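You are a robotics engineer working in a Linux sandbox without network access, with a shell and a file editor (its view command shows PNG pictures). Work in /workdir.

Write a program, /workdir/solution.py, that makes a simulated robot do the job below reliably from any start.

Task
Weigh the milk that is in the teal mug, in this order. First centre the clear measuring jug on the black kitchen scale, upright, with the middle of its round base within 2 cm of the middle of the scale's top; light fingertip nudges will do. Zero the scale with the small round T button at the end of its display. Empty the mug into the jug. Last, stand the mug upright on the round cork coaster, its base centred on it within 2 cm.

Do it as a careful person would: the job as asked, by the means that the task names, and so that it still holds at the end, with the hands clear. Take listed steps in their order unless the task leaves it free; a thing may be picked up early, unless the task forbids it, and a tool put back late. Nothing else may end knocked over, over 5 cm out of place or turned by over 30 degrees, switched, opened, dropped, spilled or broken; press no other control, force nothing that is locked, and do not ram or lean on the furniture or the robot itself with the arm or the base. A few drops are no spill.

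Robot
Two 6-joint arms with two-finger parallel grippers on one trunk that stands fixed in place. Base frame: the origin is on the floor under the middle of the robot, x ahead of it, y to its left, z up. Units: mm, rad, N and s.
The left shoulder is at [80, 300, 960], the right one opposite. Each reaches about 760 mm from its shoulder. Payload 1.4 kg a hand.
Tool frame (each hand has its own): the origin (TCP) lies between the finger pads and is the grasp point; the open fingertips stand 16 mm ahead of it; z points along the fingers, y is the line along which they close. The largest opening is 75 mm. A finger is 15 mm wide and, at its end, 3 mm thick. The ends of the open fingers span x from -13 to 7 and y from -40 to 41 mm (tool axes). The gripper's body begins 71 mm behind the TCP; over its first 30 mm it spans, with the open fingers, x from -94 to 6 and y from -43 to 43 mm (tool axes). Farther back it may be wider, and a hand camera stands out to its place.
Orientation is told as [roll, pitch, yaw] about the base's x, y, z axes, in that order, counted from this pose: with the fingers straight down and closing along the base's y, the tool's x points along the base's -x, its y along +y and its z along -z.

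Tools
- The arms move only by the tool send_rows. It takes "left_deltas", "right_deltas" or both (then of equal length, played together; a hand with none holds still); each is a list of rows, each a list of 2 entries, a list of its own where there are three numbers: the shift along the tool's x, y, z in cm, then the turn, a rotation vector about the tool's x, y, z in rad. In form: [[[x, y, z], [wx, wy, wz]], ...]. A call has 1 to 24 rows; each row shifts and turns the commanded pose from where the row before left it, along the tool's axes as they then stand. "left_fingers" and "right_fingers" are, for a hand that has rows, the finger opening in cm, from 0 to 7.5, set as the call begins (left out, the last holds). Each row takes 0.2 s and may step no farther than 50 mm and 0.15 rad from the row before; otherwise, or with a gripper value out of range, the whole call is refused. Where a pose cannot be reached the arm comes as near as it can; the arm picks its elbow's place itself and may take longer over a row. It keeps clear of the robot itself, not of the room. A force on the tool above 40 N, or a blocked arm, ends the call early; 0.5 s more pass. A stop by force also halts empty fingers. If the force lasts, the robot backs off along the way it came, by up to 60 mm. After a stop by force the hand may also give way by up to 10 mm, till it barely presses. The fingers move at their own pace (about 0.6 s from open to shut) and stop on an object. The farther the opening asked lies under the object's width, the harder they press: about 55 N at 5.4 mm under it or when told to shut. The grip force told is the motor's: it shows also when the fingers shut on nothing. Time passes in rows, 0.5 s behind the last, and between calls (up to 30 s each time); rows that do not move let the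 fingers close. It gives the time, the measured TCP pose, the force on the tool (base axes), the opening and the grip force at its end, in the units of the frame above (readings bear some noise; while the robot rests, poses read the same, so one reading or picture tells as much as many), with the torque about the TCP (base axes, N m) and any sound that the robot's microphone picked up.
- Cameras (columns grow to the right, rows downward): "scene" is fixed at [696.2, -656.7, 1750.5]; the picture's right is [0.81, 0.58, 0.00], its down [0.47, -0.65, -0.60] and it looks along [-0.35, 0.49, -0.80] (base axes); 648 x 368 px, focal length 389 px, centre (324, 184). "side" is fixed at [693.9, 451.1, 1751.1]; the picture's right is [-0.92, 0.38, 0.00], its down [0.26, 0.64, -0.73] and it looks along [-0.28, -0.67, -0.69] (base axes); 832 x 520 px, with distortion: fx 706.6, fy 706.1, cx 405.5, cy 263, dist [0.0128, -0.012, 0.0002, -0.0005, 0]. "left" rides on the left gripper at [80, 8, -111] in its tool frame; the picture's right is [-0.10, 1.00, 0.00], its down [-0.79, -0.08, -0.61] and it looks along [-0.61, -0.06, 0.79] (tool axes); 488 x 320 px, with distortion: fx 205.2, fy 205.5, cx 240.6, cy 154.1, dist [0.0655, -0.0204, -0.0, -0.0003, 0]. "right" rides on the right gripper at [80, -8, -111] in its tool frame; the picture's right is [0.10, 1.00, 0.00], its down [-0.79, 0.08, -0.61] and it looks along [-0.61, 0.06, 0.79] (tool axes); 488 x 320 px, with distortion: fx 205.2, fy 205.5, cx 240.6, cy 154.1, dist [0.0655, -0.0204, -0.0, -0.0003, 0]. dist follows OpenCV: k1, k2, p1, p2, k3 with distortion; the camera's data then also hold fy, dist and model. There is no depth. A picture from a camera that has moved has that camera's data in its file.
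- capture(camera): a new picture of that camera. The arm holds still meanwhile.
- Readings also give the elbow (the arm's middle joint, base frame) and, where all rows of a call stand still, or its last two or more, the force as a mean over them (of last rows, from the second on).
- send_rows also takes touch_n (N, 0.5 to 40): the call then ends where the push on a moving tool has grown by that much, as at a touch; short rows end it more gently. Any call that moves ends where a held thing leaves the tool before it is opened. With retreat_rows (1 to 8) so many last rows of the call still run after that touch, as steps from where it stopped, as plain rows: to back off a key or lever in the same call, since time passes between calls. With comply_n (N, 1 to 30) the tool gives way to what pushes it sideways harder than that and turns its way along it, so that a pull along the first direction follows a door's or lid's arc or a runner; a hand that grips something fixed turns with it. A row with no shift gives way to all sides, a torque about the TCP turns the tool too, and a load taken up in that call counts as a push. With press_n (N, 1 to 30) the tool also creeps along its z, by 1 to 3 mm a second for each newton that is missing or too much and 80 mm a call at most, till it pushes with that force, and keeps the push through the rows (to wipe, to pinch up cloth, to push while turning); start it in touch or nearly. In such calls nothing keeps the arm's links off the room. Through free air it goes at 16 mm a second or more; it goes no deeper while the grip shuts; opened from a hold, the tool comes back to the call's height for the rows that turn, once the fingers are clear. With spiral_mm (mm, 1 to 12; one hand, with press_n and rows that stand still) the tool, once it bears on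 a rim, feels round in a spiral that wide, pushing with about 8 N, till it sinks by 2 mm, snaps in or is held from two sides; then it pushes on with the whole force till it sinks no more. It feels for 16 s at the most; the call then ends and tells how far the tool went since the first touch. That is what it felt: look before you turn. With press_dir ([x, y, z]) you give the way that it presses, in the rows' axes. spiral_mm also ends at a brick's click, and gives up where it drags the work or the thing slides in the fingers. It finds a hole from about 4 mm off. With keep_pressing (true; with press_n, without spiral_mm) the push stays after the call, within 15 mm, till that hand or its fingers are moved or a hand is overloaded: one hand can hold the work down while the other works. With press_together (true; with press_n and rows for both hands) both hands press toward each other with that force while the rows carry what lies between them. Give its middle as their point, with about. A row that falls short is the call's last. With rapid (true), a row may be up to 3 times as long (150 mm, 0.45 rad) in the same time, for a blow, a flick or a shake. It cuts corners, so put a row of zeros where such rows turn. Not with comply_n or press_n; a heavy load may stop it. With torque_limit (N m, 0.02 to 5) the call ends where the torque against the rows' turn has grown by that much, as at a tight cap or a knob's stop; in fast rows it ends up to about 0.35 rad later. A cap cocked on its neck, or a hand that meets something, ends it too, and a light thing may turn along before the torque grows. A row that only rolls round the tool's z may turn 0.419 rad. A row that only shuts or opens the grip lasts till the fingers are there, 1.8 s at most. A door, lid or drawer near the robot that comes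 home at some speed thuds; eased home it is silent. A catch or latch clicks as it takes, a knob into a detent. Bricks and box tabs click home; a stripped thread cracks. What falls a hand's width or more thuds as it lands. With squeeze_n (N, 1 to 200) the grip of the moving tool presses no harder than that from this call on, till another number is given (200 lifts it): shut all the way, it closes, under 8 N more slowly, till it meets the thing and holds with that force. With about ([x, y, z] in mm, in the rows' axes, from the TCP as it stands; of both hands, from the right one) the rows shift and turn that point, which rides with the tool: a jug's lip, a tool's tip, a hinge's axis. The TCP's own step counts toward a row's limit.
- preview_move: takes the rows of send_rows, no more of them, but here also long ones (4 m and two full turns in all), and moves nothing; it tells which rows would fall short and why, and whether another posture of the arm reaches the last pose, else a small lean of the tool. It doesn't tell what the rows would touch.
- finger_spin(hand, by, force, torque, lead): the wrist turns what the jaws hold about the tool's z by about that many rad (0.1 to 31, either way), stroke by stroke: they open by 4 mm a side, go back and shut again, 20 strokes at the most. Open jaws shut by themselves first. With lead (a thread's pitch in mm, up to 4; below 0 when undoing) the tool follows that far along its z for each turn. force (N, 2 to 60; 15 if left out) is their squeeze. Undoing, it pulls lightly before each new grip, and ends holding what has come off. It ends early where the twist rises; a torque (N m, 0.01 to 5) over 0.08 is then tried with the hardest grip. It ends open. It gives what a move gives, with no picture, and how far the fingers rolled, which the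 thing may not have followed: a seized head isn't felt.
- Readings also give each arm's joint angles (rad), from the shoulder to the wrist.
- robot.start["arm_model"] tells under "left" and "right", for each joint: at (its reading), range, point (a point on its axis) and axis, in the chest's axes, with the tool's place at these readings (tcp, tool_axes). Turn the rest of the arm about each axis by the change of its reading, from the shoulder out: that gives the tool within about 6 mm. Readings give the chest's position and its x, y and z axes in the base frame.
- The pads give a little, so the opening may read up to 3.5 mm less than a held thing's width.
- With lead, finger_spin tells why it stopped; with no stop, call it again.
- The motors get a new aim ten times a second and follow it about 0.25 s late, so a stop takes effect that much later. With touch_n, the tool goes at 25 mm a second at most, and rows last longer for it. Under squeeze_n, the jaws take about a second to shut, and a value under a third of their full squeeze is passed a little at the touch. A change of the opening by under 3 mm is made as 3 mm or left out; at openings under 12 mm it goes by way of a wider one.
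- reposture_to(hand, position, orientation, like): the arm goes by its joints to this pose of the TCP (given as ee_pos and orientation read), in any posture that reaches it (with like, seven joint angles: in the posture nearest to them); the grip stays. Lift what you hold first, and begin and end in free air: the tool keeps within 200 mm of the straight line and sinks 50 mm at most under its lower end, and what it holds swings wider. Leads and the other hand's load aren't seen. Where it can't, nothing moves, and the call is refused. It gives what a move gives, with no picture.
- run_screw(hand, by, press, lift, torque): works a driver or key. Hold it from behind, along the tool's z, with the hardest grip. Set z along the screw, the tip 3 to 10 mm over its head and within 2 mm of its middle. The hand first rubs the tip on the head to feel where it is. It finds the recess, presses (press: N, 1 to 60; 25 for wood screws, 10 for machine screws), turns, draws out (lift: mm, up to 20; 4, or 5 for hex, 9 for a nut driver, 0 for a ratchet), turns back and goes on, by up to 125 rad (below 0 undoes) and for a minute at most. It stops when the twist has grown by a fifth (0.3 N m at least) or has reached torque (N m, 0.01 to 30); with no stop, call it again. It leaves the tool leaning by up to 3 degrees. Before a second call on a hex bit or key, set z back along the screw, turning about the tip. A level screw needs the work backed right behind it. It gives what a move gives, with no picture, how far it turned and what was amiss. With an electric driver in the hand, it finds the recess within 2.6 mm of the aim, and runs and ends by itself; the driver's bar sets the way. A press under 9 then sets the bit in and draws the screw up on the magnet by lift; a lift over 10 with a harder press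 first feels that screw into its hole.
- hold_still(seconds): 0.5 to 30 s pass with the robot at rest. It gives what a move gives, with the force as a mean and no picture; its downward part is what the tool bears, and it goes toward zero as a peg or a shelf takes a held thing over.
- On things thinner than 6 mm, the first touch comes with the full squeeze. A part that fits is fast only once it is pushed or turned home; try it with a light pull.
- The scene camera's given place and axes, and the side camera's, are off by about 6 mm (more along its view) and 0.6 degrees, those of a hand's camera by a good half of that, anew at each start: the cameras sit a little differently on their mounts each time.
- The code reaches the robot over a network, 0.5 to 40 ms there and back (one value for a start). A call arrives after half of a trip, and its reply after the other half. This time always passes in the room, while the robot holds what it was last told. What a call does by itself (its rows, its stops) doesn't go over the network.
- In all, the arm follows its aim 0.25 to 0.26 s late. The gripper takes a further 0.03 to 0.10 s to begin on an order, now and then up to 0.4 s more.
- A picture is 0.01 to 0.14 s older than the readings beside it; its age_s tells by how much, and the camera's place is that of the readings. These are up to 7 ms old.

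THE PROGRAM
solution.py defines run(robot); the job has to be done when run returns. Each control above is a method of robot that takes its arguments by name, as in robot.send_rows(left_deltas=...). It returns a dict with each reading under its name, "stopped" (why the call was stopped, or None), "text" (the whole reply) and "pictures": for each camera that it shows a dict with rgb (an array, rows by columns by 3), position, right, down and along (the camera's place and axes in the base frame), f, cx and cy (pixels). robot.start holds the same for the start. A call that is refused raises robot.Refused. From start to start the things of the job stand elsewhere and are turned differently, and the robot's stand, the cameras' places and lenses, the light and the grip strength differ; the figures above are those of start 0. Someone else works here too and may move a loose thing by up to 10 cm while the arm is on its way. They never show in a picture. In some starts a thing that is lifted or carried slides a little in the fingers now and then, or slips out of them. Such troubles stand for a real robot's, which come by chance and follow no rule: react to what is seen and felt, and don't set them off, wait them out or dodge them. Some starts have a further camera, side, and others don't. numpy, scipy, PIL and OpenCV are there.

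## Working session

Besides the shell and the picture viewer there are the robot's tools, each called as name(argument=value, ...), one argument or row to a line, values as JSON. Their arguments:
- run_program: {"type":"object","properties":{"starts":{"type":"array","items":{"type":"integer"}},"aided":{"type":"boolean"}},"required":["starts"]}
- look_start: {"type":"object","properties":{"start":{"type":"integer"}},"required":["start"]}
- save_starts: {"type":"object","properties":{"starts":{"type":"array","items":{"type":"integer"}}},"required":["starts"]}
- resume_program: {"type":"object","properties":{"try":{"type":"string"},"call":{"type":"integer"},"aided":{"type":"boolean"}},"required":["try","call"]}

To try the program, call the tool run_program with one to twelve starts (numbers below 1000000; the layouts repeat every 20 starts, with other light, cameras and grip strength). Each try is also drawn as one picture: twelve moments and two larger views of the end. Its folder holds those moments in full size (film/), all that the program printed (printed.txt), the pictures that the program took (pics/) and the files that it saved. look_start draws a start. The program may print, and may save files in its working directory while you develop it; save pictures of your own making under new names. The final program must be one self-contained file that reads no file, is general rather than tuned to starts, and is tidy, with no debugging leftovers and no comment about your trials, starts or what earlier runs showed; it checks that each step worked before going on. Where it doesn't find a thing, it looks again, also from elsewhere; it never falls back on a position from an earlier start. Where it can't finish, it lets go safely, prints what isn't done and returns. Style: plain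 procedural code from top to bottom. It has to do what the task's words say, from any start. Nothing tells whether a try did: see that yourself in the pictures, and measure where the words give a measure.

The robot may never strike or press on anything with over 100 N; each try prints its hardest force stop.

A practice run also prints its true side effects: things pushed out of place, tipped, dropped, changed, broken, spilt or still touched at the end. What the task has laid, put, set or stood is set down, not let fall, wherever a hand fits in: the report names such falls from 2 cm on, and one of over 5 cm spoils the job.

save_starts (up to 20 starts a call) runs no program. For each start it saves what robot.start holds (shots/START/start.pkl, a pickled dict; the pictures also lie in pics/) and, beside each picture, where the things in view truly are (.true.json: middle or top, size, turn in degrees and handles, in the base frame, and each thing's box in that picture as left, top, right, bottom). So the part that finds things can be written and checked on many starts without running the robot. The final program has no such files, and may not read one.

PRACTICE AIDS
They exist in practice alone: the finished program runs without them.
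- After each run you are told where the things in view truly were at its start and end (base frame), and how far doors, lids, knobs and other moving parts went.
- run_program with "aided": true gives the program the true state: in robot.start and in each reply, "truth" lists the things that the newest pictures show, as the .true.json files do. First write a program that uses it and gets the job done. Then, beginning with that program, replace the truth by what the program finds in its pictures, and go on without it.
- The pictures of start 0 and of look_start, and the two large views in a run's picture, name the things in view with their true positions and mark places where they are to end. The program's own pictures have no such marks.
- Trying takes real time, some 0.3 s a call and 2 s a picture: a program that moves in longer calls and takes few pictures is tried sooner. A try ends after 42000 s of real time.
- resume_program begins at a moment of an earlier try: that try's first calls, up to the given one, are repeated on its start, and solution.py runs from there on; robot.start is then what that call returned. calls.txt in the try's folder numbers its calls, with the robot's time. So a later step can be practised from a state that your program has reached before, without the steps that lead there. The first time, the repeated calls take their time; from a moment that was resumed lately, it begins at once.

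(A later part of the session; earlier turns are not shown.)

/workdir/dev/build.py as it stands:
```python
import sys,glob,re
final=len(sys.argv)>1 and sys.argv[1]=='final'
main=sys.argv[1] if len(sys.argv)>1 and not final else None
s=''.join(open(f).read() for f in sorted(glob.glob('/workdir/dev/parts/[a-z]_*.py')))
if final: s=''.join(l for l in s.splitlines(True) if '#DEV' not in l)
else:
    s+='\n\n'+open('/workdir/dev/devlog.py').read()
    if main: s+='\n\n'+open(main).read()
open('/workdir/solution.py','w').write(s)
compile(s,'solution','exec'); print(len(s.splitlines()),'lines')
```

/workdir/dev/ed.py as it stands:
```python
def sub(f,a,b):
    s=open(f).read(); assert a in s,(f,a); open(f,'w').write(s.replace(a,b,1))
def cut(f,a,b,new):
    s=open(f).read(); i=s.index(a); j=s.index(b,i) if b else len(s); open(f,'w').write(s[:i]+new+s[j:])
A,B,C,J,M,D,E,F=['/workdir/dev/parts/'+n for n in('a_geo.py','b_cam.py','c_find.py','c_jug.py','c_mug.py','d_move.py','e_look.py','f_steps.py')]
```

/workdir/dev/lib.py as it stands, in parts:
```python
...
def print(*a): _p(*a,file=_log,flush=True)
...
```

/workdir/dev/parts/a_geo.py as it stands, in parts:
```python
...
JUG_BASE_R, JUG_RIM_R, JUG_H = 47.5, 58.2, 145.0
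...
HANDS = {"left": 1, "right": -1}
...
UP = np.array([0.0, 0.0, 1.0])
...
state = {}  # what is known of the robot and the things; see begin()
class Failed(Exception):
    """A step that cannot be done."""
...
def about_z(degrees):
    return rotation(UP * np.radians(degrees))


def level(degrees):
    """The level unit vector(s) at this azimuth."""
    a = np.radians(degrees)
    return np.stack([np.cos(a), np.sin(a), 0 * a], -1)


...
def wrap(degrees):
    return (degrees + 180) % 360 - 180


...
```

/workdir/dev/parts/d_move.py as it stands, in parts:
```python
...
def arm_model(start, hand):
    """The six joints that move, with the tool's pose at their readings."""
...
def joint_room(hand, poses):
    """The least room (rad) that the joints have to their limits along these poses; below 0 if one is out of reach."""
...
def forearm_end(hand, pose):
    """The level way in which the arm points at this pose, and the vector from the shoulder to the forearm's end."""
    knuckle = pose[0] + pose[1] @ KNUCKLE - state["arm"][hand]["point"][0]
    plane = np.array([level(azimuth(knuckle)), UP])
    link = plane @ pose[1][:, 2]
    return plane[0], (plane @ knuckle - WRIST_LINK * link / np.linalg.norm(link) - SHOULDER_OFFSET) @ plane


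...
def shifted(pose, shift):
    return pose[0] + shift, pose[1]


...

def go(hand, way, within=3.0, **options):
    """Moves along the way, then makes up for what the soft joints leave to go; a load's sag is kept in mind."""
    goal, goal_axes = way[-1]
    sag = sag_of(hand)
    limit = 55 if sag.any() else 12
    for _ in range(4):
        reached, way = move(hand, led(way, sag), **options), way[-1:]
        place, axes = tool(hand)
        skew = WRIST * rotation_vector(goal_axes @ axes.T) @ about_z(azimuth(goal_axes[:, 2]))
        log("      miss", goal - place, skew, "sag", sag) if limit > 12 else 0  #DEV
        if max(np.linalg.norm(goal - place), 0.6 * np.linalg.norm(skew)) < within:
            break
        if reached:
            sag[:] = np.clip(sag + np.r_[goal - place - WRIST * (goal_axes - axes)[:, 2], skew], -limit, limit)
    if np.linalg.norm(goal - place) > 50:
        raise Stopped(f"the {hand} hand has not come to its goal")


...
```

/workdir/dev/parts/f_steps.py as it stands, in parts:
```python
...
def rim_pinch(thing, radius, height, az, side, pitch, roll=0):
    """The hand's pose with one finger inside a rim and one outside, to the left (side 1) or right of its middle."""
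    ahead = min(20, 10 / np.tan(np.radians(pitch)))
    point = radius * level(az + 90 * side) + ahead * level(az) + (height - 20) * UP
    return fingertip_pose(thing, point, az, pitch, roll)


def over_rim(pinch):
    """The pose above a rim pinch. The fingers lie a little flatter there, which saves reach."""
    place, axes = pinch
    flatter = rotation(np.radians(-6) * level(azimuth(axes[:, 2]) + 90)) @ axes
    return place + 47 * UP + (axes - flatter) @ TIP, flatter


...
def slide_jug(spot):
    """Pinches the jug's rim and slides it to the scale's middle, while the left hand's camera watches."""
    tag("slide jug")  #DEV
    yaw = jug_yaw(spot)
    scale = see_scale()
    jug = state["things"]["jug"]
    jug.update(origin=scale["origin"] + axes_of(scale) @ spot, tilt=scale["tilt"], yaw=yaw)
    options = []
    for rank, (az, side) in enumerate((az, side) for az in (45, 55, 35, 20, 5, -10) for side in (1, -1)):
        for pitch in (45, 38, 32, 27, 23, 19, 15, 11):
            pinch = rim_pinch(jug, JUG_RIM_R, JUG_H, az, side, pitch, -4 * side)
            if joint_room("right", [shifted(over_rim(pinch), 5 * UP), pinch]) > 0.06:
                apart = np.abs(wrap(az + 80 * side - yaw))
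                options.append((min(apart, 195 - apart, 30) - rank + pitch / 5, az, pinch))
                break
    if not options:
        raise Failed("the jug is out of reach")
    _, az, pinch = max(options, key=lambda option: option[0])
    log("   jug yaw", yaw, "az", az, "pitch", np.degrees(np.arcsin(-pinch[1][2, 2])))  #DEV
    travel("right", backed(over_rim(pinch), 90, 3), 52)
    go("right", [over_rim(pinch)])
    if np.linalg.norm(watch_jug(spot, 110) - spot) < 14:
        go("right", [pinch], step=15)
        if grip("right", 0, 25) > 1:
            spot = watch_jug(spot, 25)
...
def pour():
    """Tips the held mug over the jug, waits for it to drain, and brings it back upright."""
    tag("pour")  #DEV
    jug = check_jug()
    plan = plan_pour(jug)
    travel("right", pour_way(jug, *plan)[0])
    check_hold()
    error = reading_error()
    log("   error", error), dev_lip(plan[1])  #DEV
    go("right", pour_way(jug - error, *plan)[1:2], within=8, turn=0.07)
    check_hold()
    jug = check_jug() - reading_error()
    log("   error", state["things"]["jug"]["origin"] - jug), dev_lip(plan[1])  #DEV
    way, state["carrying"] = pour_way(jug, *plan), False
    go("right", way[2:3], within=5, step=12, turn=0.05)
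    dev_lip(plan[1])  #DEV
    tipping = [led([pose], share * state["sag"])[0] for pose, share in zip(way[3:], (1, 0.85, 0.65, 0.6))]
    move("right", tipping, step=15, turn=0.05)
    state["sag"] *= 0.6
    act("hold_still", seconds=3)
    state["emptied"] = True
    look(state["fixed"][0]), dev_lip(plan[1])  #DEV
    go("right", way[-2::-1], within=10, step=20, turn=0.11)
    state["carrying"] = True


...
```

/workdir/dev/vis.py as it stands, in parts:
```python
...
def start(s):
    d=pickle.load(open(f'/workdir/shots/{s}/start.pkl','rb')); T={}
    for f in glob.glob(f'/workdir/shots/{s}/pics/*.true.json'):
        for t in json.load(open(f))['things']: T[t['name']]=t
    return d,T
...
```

```bash
cd /workdir/dev && cat parts/c_jug.py parts/c_mug.py
```

```text
def band_edges(pieces, camera, half_width):
    """Both edges of a strip along these pieces, as the camera sees it, with the strip on their left."""
    side = np.cross(pieces.mean(-2) - camera, pieces[..., 1, :] - pieces[..., 0, :])
    side /= np.linalg.norm(side, axis=-1, keepdims=True)
    shift = (side * half_width(side)[..., None])[..., None, :]
    return np.concatenate([pieces + shift, (pieces - shift)[..., ::-1, :]], -3)


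def jug_outline(camera):
    """The jug's foot and its two sides as seen from this point of its frame, with the plastic on their left."""
    facing, distance = azimuth(camera), np.hypot(*camera[:2])
    flare = (JUG_RIM_R - JUG_BASE_R) / JUG_H
    half = np.degrees(np.arccos(np.clip((JUG_BASE_R + flare * camera[2]) / distance, 0, 0.9)))
    ends = facing - half, facing + half
    left, right = ([JUG_BASE_R * level(a) + UP * 5, JUG_RIM_R * level(a) + UP * JUG_H] for a in ends)
    return arc(UP * 2.5, JUG_BASE_R, 24, *ends), np.vstack([segments(left[::-1], 10), segments(right, 10)])


def jug_votes(view, spots):
    """For a jug at each of these spots: lighter within its foot than before it, and a dark line up each side."""
    foot, sides = jug_outline(view["position"] - spots.mean(0))
    middle, _, normal = piece_frames(view, spots[:, None, None] + foot)
    step, clear = colour_step(view, middle, -1.3 * normal)
    lighter = step @ LIGHT * clear
    middle, _, normal = piece_frames(view, spots[:, None, None] + sides)
    inside, line, outside = (sample(view["light"], middle + offset * normal) for offset in (-1.8, 0, 1.8))
    darker = (np.minimum(inside, outside) - line) * colour_step(view, middle, 2 * normal)[1]
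    return ((lighter / (np.abs(lighter) + 6)).mean(1) + (darker / (np.abs(darker) + 4)).mean(1)) / 2


def find_jug(view, near, reach):
    """The middle of the jug's base, for a view in the scale's frame, and its votes."""
    spots = lattice(*search_area(near, reach, 2.5), [SCALE_TOP])
    cells = np.unique(spots // 60, axis=0, return_inverse=True)[1].ravel()
    votes = np.zeros(len(spots))
    for cell in range(cells.max() + 1):
        votes[cells == cell] = jug_votes(view, spots[cells == cell])
    fits = []
    for spot in peaks_of(spots, votes, 3, 15):
        close = spot + lattice(*[np.arange(-3.0, 3.1, 0.75)] * 2, [0.0])
        votes = jug_votes(view, close)
        fits.append((close[np.argmax(votes)], votes.max()))
    state["rival"] = sorted(fit[1] for fit in fits)[1]  #DEV
    return max(fits, key=lambda fit: fit[1])


def jug_handle_votes(view, spot):
    """For each turn of the jug, 0 to 359 degrees, how well its handle fits the view."""
    line = segments(JUG_HANDLE, 5)
    outward = level(np.arange(360.0))[:, None]
    pieces = spot + line[..., :1] * outward[:, None] + line[..., 1:] * UP
    across = np.cross(UP, outward)
    edges = band_edges(pieces, view["position"], lambda side: np.hypot(4.7, 9.5 * (side * across).sum(-1)))
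    apart, body = np.ones_like(view["free"]), spot + np.vstack(jug_outline(view["position"] - spot))
    for a, b in np.clip(project(view, body), -2000, 2000).round().astype(int):
        cv2.line(apart, a, b, 0, 2)
    middle, _, normal = piece_frames(view, edges)
    step, clear = colour_step(view, middle, -1.3 * normal)
    haze = step @ HAZE * clear * sample(apart, middle)
    return (haze / (np.abs(haze) + 4)).reshape(360, 2, -1).min(1).mean(1)


def mug_outline(camera):
    """The edges of the mug's teal wall as seen from this point of the mug's frame."""
    facing, radius = azimuth(camera), MUG_R - 0.8
    half = np.degrees(np.arccos(min(0.9, radius / np.hypot(*camera[:2]))))
    left, right = radius * level(facing - half), radius * level(facing + half)
    steep = np.clip(camera[2] / np.linalg.norm(camera - MUG_R * level(facing)), 0, 1)
    first, last = facing - 0.8 * half, facing + 0.8 * half
    foot = arc(UP * 5 * (1 - np.sqrt(1 - steep ** 2)), radius - 5 * (1 - steep), 14, first, last)
    rim = arc(UP * MUG_H, radius - (1.5 if camera[2] > MUG_H else 1), 14, last, first)
    return np.vstack([segments([left + UP * 90, left + UP * 12], 5), foot,
                      segments([right + UP * 12, right + UP * 90], 5), rim])


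def mug_votes(view, spots):
    """For a mug at each of these spots: the share of teal on its wall, and just outside it."""
    toward = view["position"] - spots
    facing = azimuth(toward)[:, None]
    half = np.degrees(np.arccos(np.minimum(0.9, MUG_R / np.hypot(toward[:, :1], toward[:, 1:2]))))
    wall = [[a, MUG_R, z] for a in (-0.7, -0.35, 0, 0.35, 0.7) for z in (10, 35, 60, 88)]
    around = [[a, MUG_R + 6, z] for a in (-1, 1) for z in (12, 40, 60, 85)]
    around += [[a, r, z] for a in (-0.6, -0.2, 0.2, 0.6) for r, z in ((MUG_R, -7), (MUG_R - 8, MUG_H + 6))]
    teal = (view["teal"] - 0.4) * view["free"]
    shares = []
    for part in (np.array(wall), np.array(around)):
        points = spots[:, None] + part[:, 1:2] * level(facing + half * part[:, 0]) + part[:, 2:] * UP
        shares.append(sample(teal, project(view, points)).mean(1) + 0.4)
    return shares


def find_mug(view, near=None, reach=150):
    """The mug's pose, without its turn: a teal wall with no teal round it."""
    spots = lattice(*search_area(near, reach, 7), COUNTER + view["slack"][1] * np.arange(-6.0, 7, 2))
    for step in (3, 0):
        inside, outside = mug_votes(view, spots)
        best = spots[np.argmax(inside - outside - 0.001 * np.abs(spots[:, 2] - COUNTER))]
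        spots = best + step * lattice(*[np.arange(-4.0, 5)] * 3) * [1, 1, min(1, view["slack"][1])]
    return fit_mug(view, [best[0], best[1], 0, best[2] - COUNTER, 0, 0])


def fit_mug(view, pose, shift=40):
    for tint, reach in ((-TEAL, 5), (None, 4), (None, 2)):
        pose, found = fit_pose(view, mug_outline(seen_from(view, pose)["position"]), pose, tint, 15, [reach], shift)
    inside, outside = mug_votes(seen_from(view, pose), np.zeros((1, 3)))
    return pose, found.mean(), (inside - outside)[0]


def handle_votes(view):
    """For each turn of the mug, 0 to 359 degrees, how much teal lies where its handle would stick out."""
    line = segments(MUG_HANDLE, 4).mean(1)
    points = line[:, :1] * level(np.arange(360.0))[:, None] + line[:, 1:] * UP
    wall = np.vstack([arc(UP * z, MUG_R + 4, 24)[:, 0] for z in (0, MUG_H + 2)])
    beside = view["free"].copy()
    cv2.fillConvexPoly(beside, cv2.convexHull(np.clip(project(view, wall), -2000, 2000).astype(np.int32)), 0)
    width = view["focal"][0] * 3 / np.linalg.norm(view["position"])
    teal = cv2.GaussianBlur(view["teal"], (0, 0), max(0.5, width)) - 0.25
    return sample(teal * beside, project(view, points)).mean(1)


def clean_edges(view, pieces, half):
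    """From 0 to 1, how well the pieces lie on a single edge that runs their way, unlike the wood's stripes."""
    middle, _, normal = piece_frames(view, pieces)
    step, clear = colour_step(view, middle, half * normal)
    along = colour_step(view, middle, half * normal[..., ::-1] * [1, -1])[0]
    within = colour_step(view, middle - (2 * half + 0.5) * normal, half * normal)[0]
    edge = clear * np.maximum(step_size(step, None) - 0.7 * (step_size(along, None) + step_size(within, None)), 0)
    return (edge / (edge + 3 * half)).mean(-1)


def without_mug(view):
    return dict(view, free=view["free"] * cv2.erode((view["teal"] < 0.3).astype(np.float32), np.ones((5, 5))))


def coaster_votes(view, poses, half):
    """For a coaster with each of these poses: a clean edge round its top, which is plain and warm-coloured."""
    disc = np.vstack([arc(UP * COASTER_H, radius, count)[:, 0] for radius, count in ((11, 4), (24, 9), (36, 15))])
    plain = sample(view["plain"], project(view, placed(view, poses, disc))).mean(1)
    return clean_edges(view, placed(view, poses, arc(UP * COASTER_H, COASTER_R - 1, 28)), half) + plain - 0.5


def coaster_under(views):
    """Where the coaster's middle lies under a standing mug, for views in the mug's frame, and its best votes."""
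    spots, votes = lattice(*search_area((0, 0), 45, 1.5), [-1.0]), []
    for view in views:
        facing = azimuth(view["position"])
        pieces = np.vstack([arc((0, 0, 0), COASTER_R - 1, 22, facing - 110, facing + 110),
                            arc(-UP * (COASTER_H - 1), COASTER_R, 14, facing - 70, facing + 70)])
        votes.append(clean_edges(without_mug(view), spots[:, None, None] + pieces, 1.2))
    best = np.argmax(np.square(votes).sum(0))
    log("   votes", np.array(votes)[:, best] * 10)  #DEV
    return spots[best], np.max(votes, 0)[best]


def find_coaster(view, near, reach, taken):
    """The coaster's pose and its votes. Places that other things take up are left out."""
    slopes = [cv2.Sobel(view["colour"], -1, *order, scale=0.3) for order in ((1, 0), (0, 1))]
    slope = np.sqrt((np.array(slopes) ** 2).sum(0).mean(-1))
    view = without_mug(view)
    view["plain"] = view["free"] * (view["wood"] > 0.45 * view["woodiness"]) * (0.5 - slope / (slope + 12))
    spots = lattice(*search_area(near, reach, 4))
    for place, size in taken:
        spots = spots[np.linalg.norm(spots - place[:2], axis=1) > size]
    across = level(azimuth(view["axes"][2]) + 90)[:2]
    errors = [(0, 0)] if view["slack"][0] < 2 else lattice([-10, 0, 10], [-5, -2.5, 0, 2.5, 5])
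    rough = []
    for height, tilt in errors:
        poses = np.c_[spots, np.tile([0, height, *tilt * across], (len(spots), 1))]
        rough += peaks_of(poses, coaster_votes(view, poses, 2 if len(errors) > 1 else 1.3), 4, 25)
    fits = [climb(view, lambda tries: coaster_votes(view, tries, 1.3), guess, 6, 0.01, 0.6)
            for guess in peaks_of(np.array(rough), coaster_votes(view, np.array(rough), 2), 4, 25)]
    state["rival"] = max([fit[1] for fit in fits if np.linalg.norm((fit[0] - max(fits, key=lambda fit: fit[1])[0])[:2]) > 40] + [0])  #DEV
    return max(fits, key=lambda fit: fit[1])
```

```bash
cd /workdir/dev && cat per.py && cat > t73.py <<'EOF'
from per import *
def log(*a): pass
I=np.eye(3)
seen=set()
for s in range(20):
    d,T=start(s); state.update(arm={h:arm_model(d,h) for h in HANDS},held=None,things={})
    sc=np.r_[T['kitchen scale']['centre'][:2],920]
    j=T['measuring jug']; jo=np.r_[np.array(j['centre'][:2])-15*level(j['yaw'])[:2],938]
    res=[]
    for both,margin in((0,0.06),(1,0.06),(1,0.15)):
        jug=dict(origin=jo,tilt=I,yaw=j['yaw']); yaw=j['yaw']; to=(sc-jo)*[1,1,0]
        options=[]
        for rank,(az,side) in enumerate((az, side) for az in (45, 55, 35, 20, 5, -10) for side in (1, -1)):
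            for pitch in (45, 38, 32, 27, 23, 19, 15, 11):
                pinch = rim_pinch(jug, JUG_RIM_R, JUG_H, az, side, pitch, -4 * side)
                way=[shifted(over_rim(pinch), 5 * UP), pinch]
                if both: way+=[shifted(p,to) for p in way[::-1]]
                r=joint_room('right',way)
                if r>margin:
                    apart = np.abs(wrap(az + 80 * side - yaw))
                    options.append((min(apart, 195 - apart, 30) - rank + pitch / 5, az, side,pitch,round(r,2),int(max(np.linalg.norm(forearm_end('right',p)[1]) for p in way))))
                    break
        res.append((len(options),max(options)[1:] if options else None))
    print(s,sc[:2],(jo-sc)[:2].round(),round(j['yaw']),*res,flush=True)
EOF
python t73.py | sed 's/np.float64//g'
```

```text
import glob
for _f in sorted(glob.glob('/workdir/dev/parts/[a-f]_*.py')): exec(compile(open(_f).read(),_f,'exec'))
import pickle
from vis import save, start, rpy2R
np.set_printoptions(precision=1,suppress=True,linewidth=190)
def shots(run): return pickle.load(open(f'/workdir/runs/{run}/shots.pkl','rb'))
def draw(im,view,pieces,col=(0,255,0),k=1,ok=None):
    e=project(view,pieces)
    for i,(a,b) in enumerate(e):
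        m=((a+b)/2+.5)*k-.5
        if abs(m).max()<5000: cv2.circle(im,tuple(int(v*8) for v in m),8,col if ok is None or ok[i] else (255,0,255),-1,cv2.LINE_AA,3)
def big(p,k=2,g=0.75): return cv2.resize((255*(p['rgb']/255.)**g).astype(np.uint8),None,fx=k,fy=k,interpolation=cv2.INTER_CUBIC)
def toolpose(p):
    h=p['cam']; return np.array(p['read'][h+'_ee_pos'],float),rpy2R(p['read'][h+'_orientation']),p['read'][h+'_finger_gap']
_cal={}
def hv(p,key=None):
    "calibrated view of a recorded picture"
    v=make_view(p)
    if p.get('cam') in('left','right'):
        P,R,g=toolpose(p); t=reframe(v,P,R); k=(key,p['cam'])
        if k not in _cal or key is None: _cal[k]=mount_error(t,g)[0]
        t['position']=t['position']+_cal[k]; t['free']=gripper_mask(t,g)
        v.update(position=v['position']+R@_cal[k],free=t['free'],pivot=P,slack=(7,3.5))
    else: v.update(pivot=v['position'],slack=(1,0.02))
    return v
def rv(p):
    "view of a shot recorded by devlog"
    v=make_view(p)
    if p['cam'] not in HANDS: return dict(v,pivot=v['position'],slack=(1,.02))
    P,R,g=toolpose(p); t=reframe(v,P,R); sh=p['mount'][p['cam']][0]
    if p['mount'][p['cam']][1]==0 and g>70: sh=mount_error(t,g)[0]
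    return dict(v,position=v['position']+R@sh,free=gripper_mask(dict(t,position=t['position']+sh),g),pivot=P,slack=SLACK)
SLACK=(7,3.5)
def tcp_err(p,v,x):
    c=p['truth']['kitchen scale']['centre']; P=toolpose(p)[0]; O,A=frame_of(v,x); return ((P-O)@A+[c[0],c[1],920]-P).round()
def log(*a): pass
def tag(*a): pass
def dev_seen(*a): pass
0 [500. -50.] [ 38. -45.] 90 (12, (45, 1, 45, (0.61), 482)) (12, (45, 1, 45, (0.61), 482)) (12, (45, 1, 45, (0.61), 482))
1 [500. -50.] [ 38. -45.] 90 (12, (45, 1, 45, (0.61), 482)) (12, (45, 1, 45, (0.61), 482)) (12, (45, 1, 45, (0.61), 482))
2 [500. -50.] [ 38. -45.] 90 (12, (45, 1, 45, (0.61), 482)) (12, (45, 1, 45, (0.61), 482)) (12, (45, 1, 45, (0.61), 482))
3 [ 550. -100.] [ 38. -45.] 90 (12, (45, 1, 45, (0.41), 505)) (12, (45, 1, 45, (0.41), 505)) (12, (45, 1, 45, (0.41), 505))
4 [500. -50.] [ 38. -45.] 90 (12, (45, 1, 45, (0.61), 482)) (12, (45, 1, 45, (0.61), 482)) (12, (45, 1, 45, (0.61), 482))
5 [ 500. -150.] [ 38. -45.] 90 (12, (45, 1, 45, (0.59), 465)) (12, (45, 1, 45, (0.59), 465)) (12, (45, 1, 45, (0.59), 465))
6 [650.   0.] [ 38. -45.] 90 (9, (45, 1, 23, (0.13), 515)) (9, (45, 1, 23, (0.13), 515)) (9, (45, 1, 19, (0.49), 500))
7 [600. -50.] [ 38. -45.] 90 (12, (45, 1, 32, (0.53), 497)) (12, (45, 1, 32, (0.53), 497)) (12, (45, 1, 32, (0.53), 497))
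8 [500.   0.] [ 38. -45.] 90 (12, (45, 1, 45, (0.52), 498)) (12, (45, 1, 45, (0.52), 498)) (12, (45, 1, 45, (0.52), 498))
9 [500. -50.] [ 38. -45.] 90 (12, (45, 1, 45, (0.61), 482)) (12, (45, 1, 45, (0.61), 482)) (12, (45, 1, 45, (0.61), 482))
10 [650.   0.] [ 38. -45.] 90 (9, (45, 1, 23, (0.13), 515)) (9, (45, 1, 23, (0.13), 515)) (9, (45, 1, 19, (0.5), 500))
11 [500. -50.] [ 38. -45.] 90 (12, (45, 1, 45, (0.61), 482)) (12, (45, 1, 45, (0.61), 482)) (12, (45, 1, 45, (0.61), 482))
12 [500. -50.] [ 38. -45.] 90 (12, (45, 1, 45, (0.61), 482)) (12, (45, 1, 45, (0.61), 482)) (12, (45, 1, 45, (0.61), 482))
13 [500. -50.] [ 38. -45.] 90 (12, (45, 1, 45, (0.61), 482)) (12, (45, 1, 45, (0.61), 482)) (12, (45, 1, 45, (0.61), 482))
14 [500. -50.] [ 38. -45.] 90 (12, (45, 1, 45, (0.61), 482)) (12, (45, 1, 45, (0.61), 482)) (12, (45, 1, 45, (0.61), 482))
15 [ 500. -150.] [ 38. -45.] 90 (12, (45, 1, 45, (0.59), 465)) (12, (45, 1, 45, (0.59), 465)) (12, (45, 1, 45, (0.59), 465))
16 [500.   0.] [ 38. -45.] 90 (12, (45, 1, 45, (0.51), 498)) (12, (45, 1, 45, (0.51), 498)) (12, (45, 1, 45, (0.51), 498))
17 [500. -50.] [ 38. -45.] 90 (12, (45, 1, 45, (0.61), 482)) (12, (45, 1, 45, (0.61), 482)) (12, (45, 1, 45, (0.61), 482))
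18 [550. -50.] [ 38. -45.] 90 (12, (45, 1, 45, (0.13), 515)) (12, (45, 1, 45, (0.13), 515)) (12, (45, 1, 38, (0.67), 486))
19 [500. -50.] [ 38. -45.] 90 (12, (45, 1, 45, (0.61), 482)) (12, (45, 1, 45, (0.61), 482)) (12, (45, 1, 45, (0.61), 482))
```

```bash
cd /workdir/runs && ls -d 0[2-3]* | tr '\n' ' '; echo; grep -v "shot\|travel 0 0" 026_start107/log.txt | sed 's/array//g; s/  */ /g' | cut -c1-150 | awk '/## take mug/{c++} c>=2' | head -90
```

```text
020_start62 021_start66 022_start68 023_start63 024_start62 024_start63 024_start66 024_start70 024_start71 024_start77 025_start100 025_start101 025_start102 025_start103 025_start104 025_start105 025_start106 025_start107 025_start108 025_start109 026_start106 026_start107 027_start106 028_start106 029_start106 030_start107 031_start107 032_start107 033_start107 034_start107 035_start107 
## take mug call 56
 57 84.4 r [ 440.2 -293.9 1061.9] e [ 3.9 -0. -0.3] [ 0. -0.3 0.3] F [3.5, -0.7, 2.8] g 75.0 0.1
 see mug [ 546.1 -294.1 -0. 10.1 0.8 -3.8] 0.77 -true [ 3.2 1.3 17.3]
 handle 0 0.0 expected 169.0
 handle 172 0.0 expected 169.0
 handle 171 0.04 expected 169.0
 mug yaw 171.0 true (([ 551.3, -293.7, 920. ]), 172.0, 0)
 61 86.0 r [ 429.3 -273. 1016.6] e [ 1.1 -0.6 -1.1] [-0.1 0.6 0.5] F [4.1, 1.1, 1.7] g 75.0 0.1
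 see mug [ 544.7 -292.2 0. 8.8 1.6 -5.6] 0.8 -true [ 1.5 3.8 20.1]
 handle 0 0.0 expected 171.0
 handle 171 0.0 expected 171.0
 handle 172 0.05 expected 171.0
 mug yaw 172.0 true (([ 551.3, -293.7, 920. ]), 172.0, 0)
 65 87.6 r [ 447.5 -278.7 999. ] e [ 1.9 -0.7 5.1] [ 0.4 -0.1 -0.1] F [-0.8, 1.3, 1.2] g 50.0 0.1
 66 88.3 r [ 445.1 -277.8 992.9] e [ 1.3 -0.6 4.1] [ 0.6 -0.2 -0.1] F [0.3, -1.2, 3.3] g 50.0 0.1
 67 89.6 r [ 487.8 -284.4 986.6] e [-2.5 -1.1 -3.3] [-0. 0.6 -0.2] F [-5.0, -1.4, -2.1] g 50.0 0.1
 68 90.3 r [ 490.7 -283.9 991.3] e [-2.1 -1.7 -1.9] [ 0.2 0.4 -0.1] F [-3.6, 0.4, -1.4] g 50.0 0.1
 at handle (([ 551.3, -293.7, 920. ]), 172.0, 0)
 69 91.7 r [ 491.1 -284.5 991.5] e [0. 0. 0.] [0. 0. 0.] F [-1.7, -0.4, -0.4] g 9.8 57.5
 70 92.6 r [ 489.8 -282.4 995.1] e [ -5.2 1.5 -51.8] [ 0.6 4.7 -0. ] F [2.8, -1.9, -4.2] g 9.8 57.1
 hold 0.57 0.54 tcp [55.4 0.1 58.5] pitch 28.19 30.0 (([ 549.4, -292.4, 919. ]), 173.0, 2)
 72 93.5 r [ 482.3 -283.9 999.3] e [-12.7 -0. -47.6] [0. 7.4 0. ] F [1.0, -1.3, -6.3] g 9.8 57.2
 hold 0.68 0.5 tcp [54.4 0.4 59. ] pitch 29.43 29.43 (([ 540.4, -293.4, 918. ]), 173.0, 5)
 74 94.3 r [ 480.3 -284.7 1001.4] e [-14.7 -0.8 -45.5] [-0.5 8.7 0.2] F [-1.2, 0.0, -7.2] g 9.8 56.9
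 hold 0.67 0.57 tcp [54.3 0.5 59.8] pitch 30.27 29.43 (([ 538.4, -294.4, 918. ]), 173.0, 6)
 miss [10. 1.4 28.5] [ 5.3 -17.9 -0.7] sag [ 0. 0. 6. 0. -12. 0.]
 76 95.3 r [ 483.1 -282.6 1015.2] e [-19.4 0.2 -61.3] [-1.2 11.7 0.6] F [0.2, -0.3, -7.4] g 9.8 57.1
 hold 0.67 0.51 tcp [56.1 0.2 57.2] pitch 26.87 29.43 (([ 541.4, -292.4, 935. ]), 173.0, 4)
 78 96.0 r [ 486.2 -283. 1024.4] e [-16.3 -0.2 -52.1] [-1. 10.2 0.4] F [0.3, -0.2, -7.0] g 9.8 57.1
 hold 0.7 0.55 tcp [55.9 0.1 57.5] pitch 27.08 26.87 (([ 545.4, -291.4, 946. ]), 173.0, 3)
 miss [ 4.1 -0.3 5.5] [ 2.3 -5.1 -0.8] sag [ 1.7 0.6 18.6 5.3 -29.9 -0.7]
 lifted (([ 545.4, -291.4, 946. ]), 173.0, 3)
## pour call 79
 see scale [601.9 -58. 0.4 12.2 -3.1 -2.8] 0.95 -true [ 9. -15.8 27.5]
 see jug [ 0.8 0. 18. ] 0.56 0.34 true (([ 2.1, -0.7]), 102.0, 0) digits 1
 pour 1.25 [ 30.1 30. 105. ]
 travel 0 40
 81 99.1 r [ 488.9 -282.2 1051. ] e [ -35. -133.9 -173.4] [ -1.8 7.6 -37.3] F [0.1, -0.2, -8.2] g 9.7 56.8
 hold 0.7 0.55 tcp [57.3 0.2 55.6] pitch 23.26 27.08 (([ 548.4, -291.4, 973. ]), 173.0, 3)
 83 100.0 r [ 490.4 -276.8 1073. ] e [ -33.5 -128.5 -151.4] [ -1.8 7.7 -35.5] F [-2.8, -0.3, -8.1] g 9.7 56.9
 hold 0.68 0.55 tcp [56.7 0.6 58.4] pitch 28.42 27.08 (([ 549.4, -284.7, 995. ]), 175.0, 3)
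 85 101.0 r [ 491.8 -262. 1092.5] e [ -32.1 -113.7 -131.9] [ -1.8 7.3 -31.3] F [-7.7, -0.8, -9.6] g 9.7 57.2
 hold 0.65 0.58 tcp [61.4 -1.5 59.4] pitch 28.36 28.42 (([ 551.5, -266.3, 1016. ]), 179.0, 2)
 87 102.0 r [ 494.8 -247.1 1110.5] e [ -29.1 -98.8 -113.9] [ -1.8 7.3 -27.5] F [-3.8, -1.2, -7.5] g 9.7 57.3
 hold 0.65 0.59 tcp [60.4 -0.7 59.5] pitch 27.76 27.76 (([ 554.5, -248. , 1034. ]), -177.0, 2)
 89 102.9 r [ 497.7 -233.9 1127.1] e [-26.2 -85.6 -97.3] [ -1.8 7.7 -23.3] F [-7.5, -0.7, -10.5] g 9.7 56.8
 hold 0.68 0.56 tcp [59. -0.8 60. ] pitch 28.85 27.76 (([ 557.4, -229.6, 1049. ]), -173.0, 3)
 91 103.9 r [ 501.1 -219. 1146.7] e [-22.8 -70.7 -77.7] [ -1.5 7.4 -19.3] F [-5.2, -1.7, -7.9] g 9.7 56.9
 hold 0.7 0.56 tcp [57.7 -0.4 58.8] pitch 27.43 28.85 (([ 560.1, -212.3, 1070. ]), -169.0, 2)
 93 105.0 r [ 505.8 -204.6 1163.9] e [-18.1 -56.3 -60.5] [ -1.9 7.5 -15.2] F [-1.4, -0.5, -4.9] g 9.7 56.8
 hold 0.67 0.68 tcp [56.8 -0.3 58.7] pitch 22.26 27.43 (([ 560.8, -194. , 1078. ]), -165.0, 8)
 95 105.9 r [ 509.9 -189.7 1181.4] e [-14. -41.4 -43. ] [ -1.7 7.5 -11.4] F [-7.3, -1.7, -12.5] g 9.7 57.0
 hold 0.68 0.63 tcp [53.8 -0.9 58.4] pitch 22.77 22.26 (([ 564.4, -175.7, 1096. ]), -161.0, 8)
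 97 106.9 r [ 513.8 -176.7 1199.4] e [-10.1 -28.4 -25. ] [-1.7 7.6 -7. ] F [-4.9, -0.4, -10.2] g 9.7 57.1
 hold 0.7 0.64 tcp [54. 0.3 58.3] pitch 22.71 22.71 (([ 566.8, -159.1, 1114. ]), -156.0, 8)
 99 107.9 r [ 519.8 -161.4 1218.9] e [ -4.1 -13.1 -5.5] [-1.8 7.4 -3.2] F [-8.1, -1.1, -11.5] g 9.7 56.6
 hold 0.7 0.63 tcp [54.8 1.4 58.3] pitch 22.67 22.71 (([ 571.4, -140.1, 1133. ]), -153.0, 8)
 101 109.4 r [ 520.6 -152.8 1178.7] e [ -3.3 -4.5 -45.7] [-2.1 9.2 -1. ] F [2.7, 0.3, -3.6] g 9.7 57.1
 miss [-7.6 -3. -0.5] [-14.6 -1.5 5.2] sag [ 1.7 0.6 18.6 5.3 -29.9 -0.7]
 102 110.2 r [ 512.1 -153.5 1178.2] e [ -3.5 -3.2 -45.9] [-2. 9.1 -0.5] F [2.2, 0.3, -3.4] g 9.7 57.7
 miss [ 0.9 -2.3 0. ] [-0.9 0.3 -2.7] sag [ -7.5 -1. 16.9 -9.3 -31.4 4.4]
 hold 0.65 0.61 tcp [53.2 -0.1 57.2] pitch 18.5 22.71 (([ 560.5, -129.7, 1086. ]), -148.0, 13)
 see scale [602.1 -58. 0.6 12.2 -3. -2.8] 0.94 -true [ 9.1 -15.5 27.4]
 fixed [598.4 -38.2 -0.5 -0.3 -0. -0. ] 0.79
 fixed [596.3 -54.9 -0.6 -0.3 -0. -0. ] 0.86
 error [17.1 1.2 -7.1]
 error [17.8 0.2 -5.7]
 error [15.7 2.2 -8. ]
 true lip [-66.5 -50.4 109.7] tilt 13 true-believed [ 3.1 -3.9 -19. ] jug true-believed [-10.6 -8.4 -13. ]
 107 114.3 r [ 551.2 -146.9 1195.1] e [-28.2 -4.9 -52.5] [ 4.6 17.2 -0. ] F [-3.3, -1.1, -3.9] g 9.7 57.0
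 hold 0.7 0.7 tcp [54.3 0.4 56.6] pitch 17.54 18.5 (([ 605.7, -126. , 1104. ]), -149.0, 22)
 109 115.4 r [ 576. -144.4 1199.8] e [ -3.4 -2.4 -47.8] [-1.9 9.4 -0. ] F [-3.9, -2.2, -5.2] g 9.7 57.0
 hold 0.68 0.7 tcp [55.4 -0. 55.5] pitch 16.11 17.54 (([ 632.7, -123. , 1112. ]), -149.0, 31)
 miss [ 7.9 -1.1 -0. ] [ 3.1 -1.7 -4.6] sag [ -7.5 -1. 16.9 -9.3 -31.4 4.4]
 hold 0.72 0.7 tcp [55.4 -0. 55.6] pitch 16.39 16.39 (([ 632.7, -123. , 1112. ]), -149.0, 31)
 see scale [602.4 -57.7 0.6 11.2 -3.2 -2.8] 0.93 -true [ 9.6 -15.9 27. ]
 see jug [ 1.5 -0.8 18. ] 0.5 0.34 true (([ 2.1, -0.7]), 102.0, 0) digits 1
 see scale [602.3 -58.2 0.6 11.5 -3. -2.9] 0.93 -true [ 9.6 -15.9 27.1]
 fixed [598.9 -38. -0.5 -0.2 -0. -0. ] 0.7
 fixed [596.3 -55.1 -0.5 -0.3 -0. -0. ] 0.83
 error [32.1 -3.6 7.3]
 error [20.9 3.3 -4.3]
 error [19.7 4. -5.5]
 true lip [ -6.8 -29.2 114.8] tilt 31 true-believed [ 6.8 -3.3 -18.6] jug true-believed [-12. -7.6 -12.6]
 116 122.0 r [ 582.2 -125.1 1157.8] e [ 6. 0.9 -66. ] [-3.1 11.2 -0.3] F [8.4, 3.0, 0.0] g 9.7 56.9
 miss [ 4.9 -3.7 17.9] [ 3.4 -8.9 -3.9] sag [ -7.5 -1. 16.9 -9.3 -31.4 4.4]
 !! stopped in row 2 (right hand): the arm was blocked; the commanded pose is now the measured one []
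 117 123.4 r [ 580.2 -128.4 1133. ] e [ 0.7 2.2 -108.7] [-5.8 18.8 0.4] F [0.7, -0.7, -1.0] g 9.7 57.1
 118 124.3 r [ 580.3 -128.4 1132.9] e [0. 0. 0.] [0. 0. 0.] F [0.0, -0.1, -0.7] g 9.7 57.0
 hold 0.72 0.61 tcp [56.9 0.3 56.6] pitch 17.65 16.39 (([ 637.8, -103.5, 1048. ]), -144.0, 44)
```

```bash
cd /workdir/dev && cat > /tmp/e.py <<'EOF'
from ed import *
cut(F,'''    options = []
    for rank, (az, side)''','''    if not options:
        raise Failed("the jug is out of reach")''','''    options, to_middle = [], -about_z(scale["yaw"]) @ (spot * [1, 1, 0])
    for rank, (az, side) in enumerate((az, side) for az in (45, 55, 35, 20, 5, -10) for side in (1, -1)):
        apart = np.abs(wrap(az + 80 * side - yaw))
        for pitch in (45, 38, 32, 27, 23, 19, 15, 11):
            pinch = rim_pinch(jug, JUG_RIM_R, JUG_H, az, side, pitch, -4 * side)
            way = [shifted(over_rim(pinch), 5 * UP), pinch]
            room = min(0.3, joint_room("right", way + [shifted(pose, to_middle) for pose in way]))
            if room > 0.06:
                options.append((min(apart, 195 - apart, 30) - rank + pitch / 5 + 50 * room, az, pinch))
            if room == 0.3:
                break
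''')
sub(D,'def go(hand, way, within=3.0, **options):','def go(hand, way, within=3.0, tries=4, **options):')
sub(D,'''    for _ in range(4):
        reached, way''','''    for _ in range(tries):
        reached, way''')
sub(F,'''    go("right", way[2:3], within=5, step=12, turn=0.05)
''','''    go("right", way[2:3], tries=1, step=12, turn=0.05)  # what it misses by is made up for while it tips on
''')
EOF
PYTHONPATH=. python /tmp/e.py && python build.py
```

```text
1517 lines
```

run_program(
  starts=[107,106,62,105],
  aided=true,
)

```text
start 107: the program ran to its end; ended at 161 s after 145 calls; force stops 0; side effects: none; picture: runs/036_start107/film.png
truly, at the start (base frame, mm): measuring jug middle [638.0, -80.0, 1010.0], turned 90.0 degrees; kitchen scale middle [600.0, -50.0, 929.0], turned -90.0 degrees; kitchen scale tare button middle [514.0, -105.0, 939.0], slid to -0.0 (shut 0.0, open 2.0); mug middle [554.0, -281.0, 968.0], turned 90.0 degrees; coaster middle [688.0, -449.0, 923.0], turned -150.0 degrees; baking cabinet drawer middle [682.0, 385.0, 774.0], slid to 0.0 (shut 0.0, open 385.0); linen cabinet top drawer middle [682.0, -460.0, 774.0], slid to 0.0 (shut 0.0, open 385.0)
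truly, at the end (base frame, mm): measuring jug middle [601.0, -34.0, 1010.0], turned 102.0 degrees; kitchen scale middle [600.0, -50.0, 929.0], turned -90.0 degrees; kitchen scale tare button middle [514.0, -105.0, 939.0], slid to -0.0 (shut 0.0, open 2.0); mug middle [668.0, -444.0, 975.0], turned 169.0 degrees; coaster middle [688.0, -449.0, 923.0], turned -150.0 degrees; jerky pouch middle [565.0, -705.0, 1020.0], turned -180.0 degrees; mints pouch middle [550.0, -750.0, 1017.0], turned -180.0 degrees; sponge middle [760.0, 60.0, 934.0]; linen cabinet top drawer middle [682.0, -460.0, 774.0], slid to 0.0 (shut 0.0, open 385.0); wooden catch-all bowl middle [565.0, -750.0, 970.0], turned 90.0 degrees; trail mix pouch middle [585.0, -795.0, 1035.0], turned -180.0 degrees; bowl middle [850.0, -180.0, 951.0], turned 90.0 degrees
truly, parts that move: kitchen scale tare button slides from 0 (shut) to 2 (open) mm: -0 at the start, -0 to -0 on the way, -0 at the end; baking cabinet drawer slides from 0 (shut) to 385 (open) mm: 0 at the start, 0 to 0 on the way, 0 at the end; linen cabinet top drawer slides from 0 (shut) to 385 (open) mm: 0 at the start, 0 to 0 on the way, 0 at the end

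start 106: the program ran to its end; ended at 163 s after 136 calls; force stops 0; side effects: none; picture: runs/036_start106/film.png
truly, at the start (base frame, mm): measuring jug middle [688.0, -30.0, 1010.0], turned 90.0 degrees; kitchen scale middle [650.0, 0.0, 929.0], turned -90.0 degrees; kitchen scale tare button middle [564.0, -55.0, 939.0], slid to -0.0 (shut 0.0, open 2.0); mug middle [630.0, -314.0, 968.0], turned 90.0 degrees; coaster middle [509.0, -360.0, 923.0], turned 5.0 degrees; baking cabinet drawer middle [732.0, 435.0, 774.0], slid to 0.0 (shut 0.0, open 385.0)
truly, at the end (base frame, mm): measuring jug middle [658.0, 16.0, 1010.0], turned 74.0 degrees; kitchen scale middle [650.0, 0.0, 929.0], turned -90.0 degrees; kitchen scale tare button middle [564.0, -55.0, 939.0], slid to -0.0 (shut 0.0, open 2.0); mug middle [490.0, -356.0, 975.0], turned 173.0 degrees; coaster middle [509.0, -360.0, 923.0], turned 5.0 degrees; sponge middle [810.0, 110.0, 934.0]; jerky pouch middle [615.0, -655.0, 1020.0], turned -180.0 degrees
truly, parts that move: kitchen scale tare button slides from 0 (shut) to 2 (open) mm: -0 at the start, -0 to 0.4 on the way, -0 at the end; baking cabinet drawer slides from 0 (shut) to 385 (open) mm: 0 at the start, 0 to 0 on the way, 0 at the end; linen cabinet top drawer slides from 0 (shut) to 385 (open) mm: 0 at the start, 0 to 0 on the way, 0 at the end

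start 62: the program ran to its end; ended at 165 s after 141 calls; force stops 0; side effects: none; picture: runs/036_start62/film.png
truly, at the start (base frame, mm): measuring jug middle [538.0, -80.0, 1010.0], turned 90.0 degrees; kitchen scale middle [500.0, -50.0, 929.0], turned -90.0 degrees; kitchen scale tare button middle [414.0, -105.0, 939.0], slid to -0.0 (shut 0.0, open 2.0); mug middle [573.0, -248.0, 968.0], turned 90.0 degrees; coaster middle [478.0, -478.0, 923.0], turned -180.0 degrees; jerky pouch middle [465.0, -705.0, 1020.0], turned -180.0 degrees; mints pouch middle [450.0, -750.0, 1017.0], turned -180.0 degrees; wooden catch-all bowl middle [465.0, -750.0, 970.0], turned 90.0 degrees; baking cabinet drawer middle [582.0, 385.0, 774.0], slid to 0.0 (shut 0.0, open 385.0); trail mix pouch middle [485.0, -795.0, 1035.0], turned -180.0 degrees; linen cabinet top drawer middle [582.0, -460.0, 774.0], slid to 0.0 (shut 0.0, open 385.0); sponge middle [660.0, 60.0, 934.0]
truly, at the end (base frame, mm): measuring jug middle [498.0, -35.0, 1010.0], turned 99.0 degrees; kitchen scale middle [500.0, -50.0, 929.0], turned -90.0 degrees; kitchen scale tare button middle [414.0, -105.0, 939.0], slid to -0.0 (shut 0.0, open 2.0); mug middle [461.0, -472.0, 975.0], turned 156.0 degrees; coaster middle [478.0, -478.0, 923.0], turned -180.0 degrees; jerky pouch middle [465.0, -705.0, 1020.0], turned -180.0 degrees; sponge middle [660.0, 60.0, 934.0]; mints pouch middle [450.0, -750.0, 1017.0], turned -180.0 degrees; wooden catch-all bowl middle [465.0, -750.0, 970.0], turned 90.0 degrees; linen cabinet top drawer middle [582.0, -460.0, 774.0], slid to 0.0 (shut 0.0, open 385.0); trail mix pouch middle [485.0, -795.0, 1035.0], turned -180.0 degrees
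truly, parts that move: kitchen scale tare button slides from 0 (shut) to 2 (open) mm: -0 at the start, -0 to 0.1 on the way, -0 at the end; baking cabinet drawer slides from 0 (shut) to 385 (open) mm: 0 at the start, 0 to 0 on the way, 0 at the end; linen cabinet top drawer slides from 0 (shut) to 385 (open) mm: 0 at the start, 0 to 0 on the way, 0 at the end

start 105: the program ran to its end; ended at 159 s after 139 calls; force stops 0; side effects: none; picture: runs/036_start105/film.png
truly, at the start (base frame, mm): measuring jug middle [538.0, -180.0, 1010.0], turned 90.0 degrees; kitchen scale middle [500.0, -150.0, 929.0], turned -90.0 degrees; kitchen scale tare button middle [414.0, -205.0, 939.0], slid to -0.0 (shut 0.0, open 2.0); mug middle [535.0, -419.0, 968.0], turned 90.0 degrees; coaster middle [379.0, -484.0, 923.0], turned -42.0 degrees; baking cabinet drawer middle [582.0, 285.0, 774.0], slid to 0.0 (shut 0.0, open 385.0); jerky pouch middle [465.0, -805.0, 1020.0], turned -180.0 degrees; mints pouch middle [450.0, -850.0, 1017.0], turned -180.0 degrees; linen cabinet top drawer middle [582.0, -560.0, 774.0], slid to 0.0 (shut 0.0, open 385.0)
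truly, at the end (base frame, mm): measuring jug middle [498.0, -134.0, 1010.0], turned 94.0 degrees; kitchen scale middle [500.0, -150.0, 929.0], turned -90.0 degrees; kitchen scale tare button middle [414.0, -205.0, 939.0], slid to -0.0 (shut 0.0, open 2.0); mug middle [363.0, -479.0, 975.0], turned 155.0 degrees; coaster middle [379.0, -484.0, 923.0], turned -42.0 degrees; sponge middle [660.0, -40.0, 934.0]
truly, parts that move: kitchen scale tare button slides from 0 (shut) to 2 (open) mm: -0 at the start, -0 to 0.6 on the way, -0 at the end; baking cabinet drawer slides from 0 (shut) to 385 (open) mm: 0 at the start, 0 to 0 on the way, 0 at the end; linen cabinet top drawer slides from 0 (shut) to 385 (open) mm: 0 at the start, 0 to 0 on the way, 0 at the end
```

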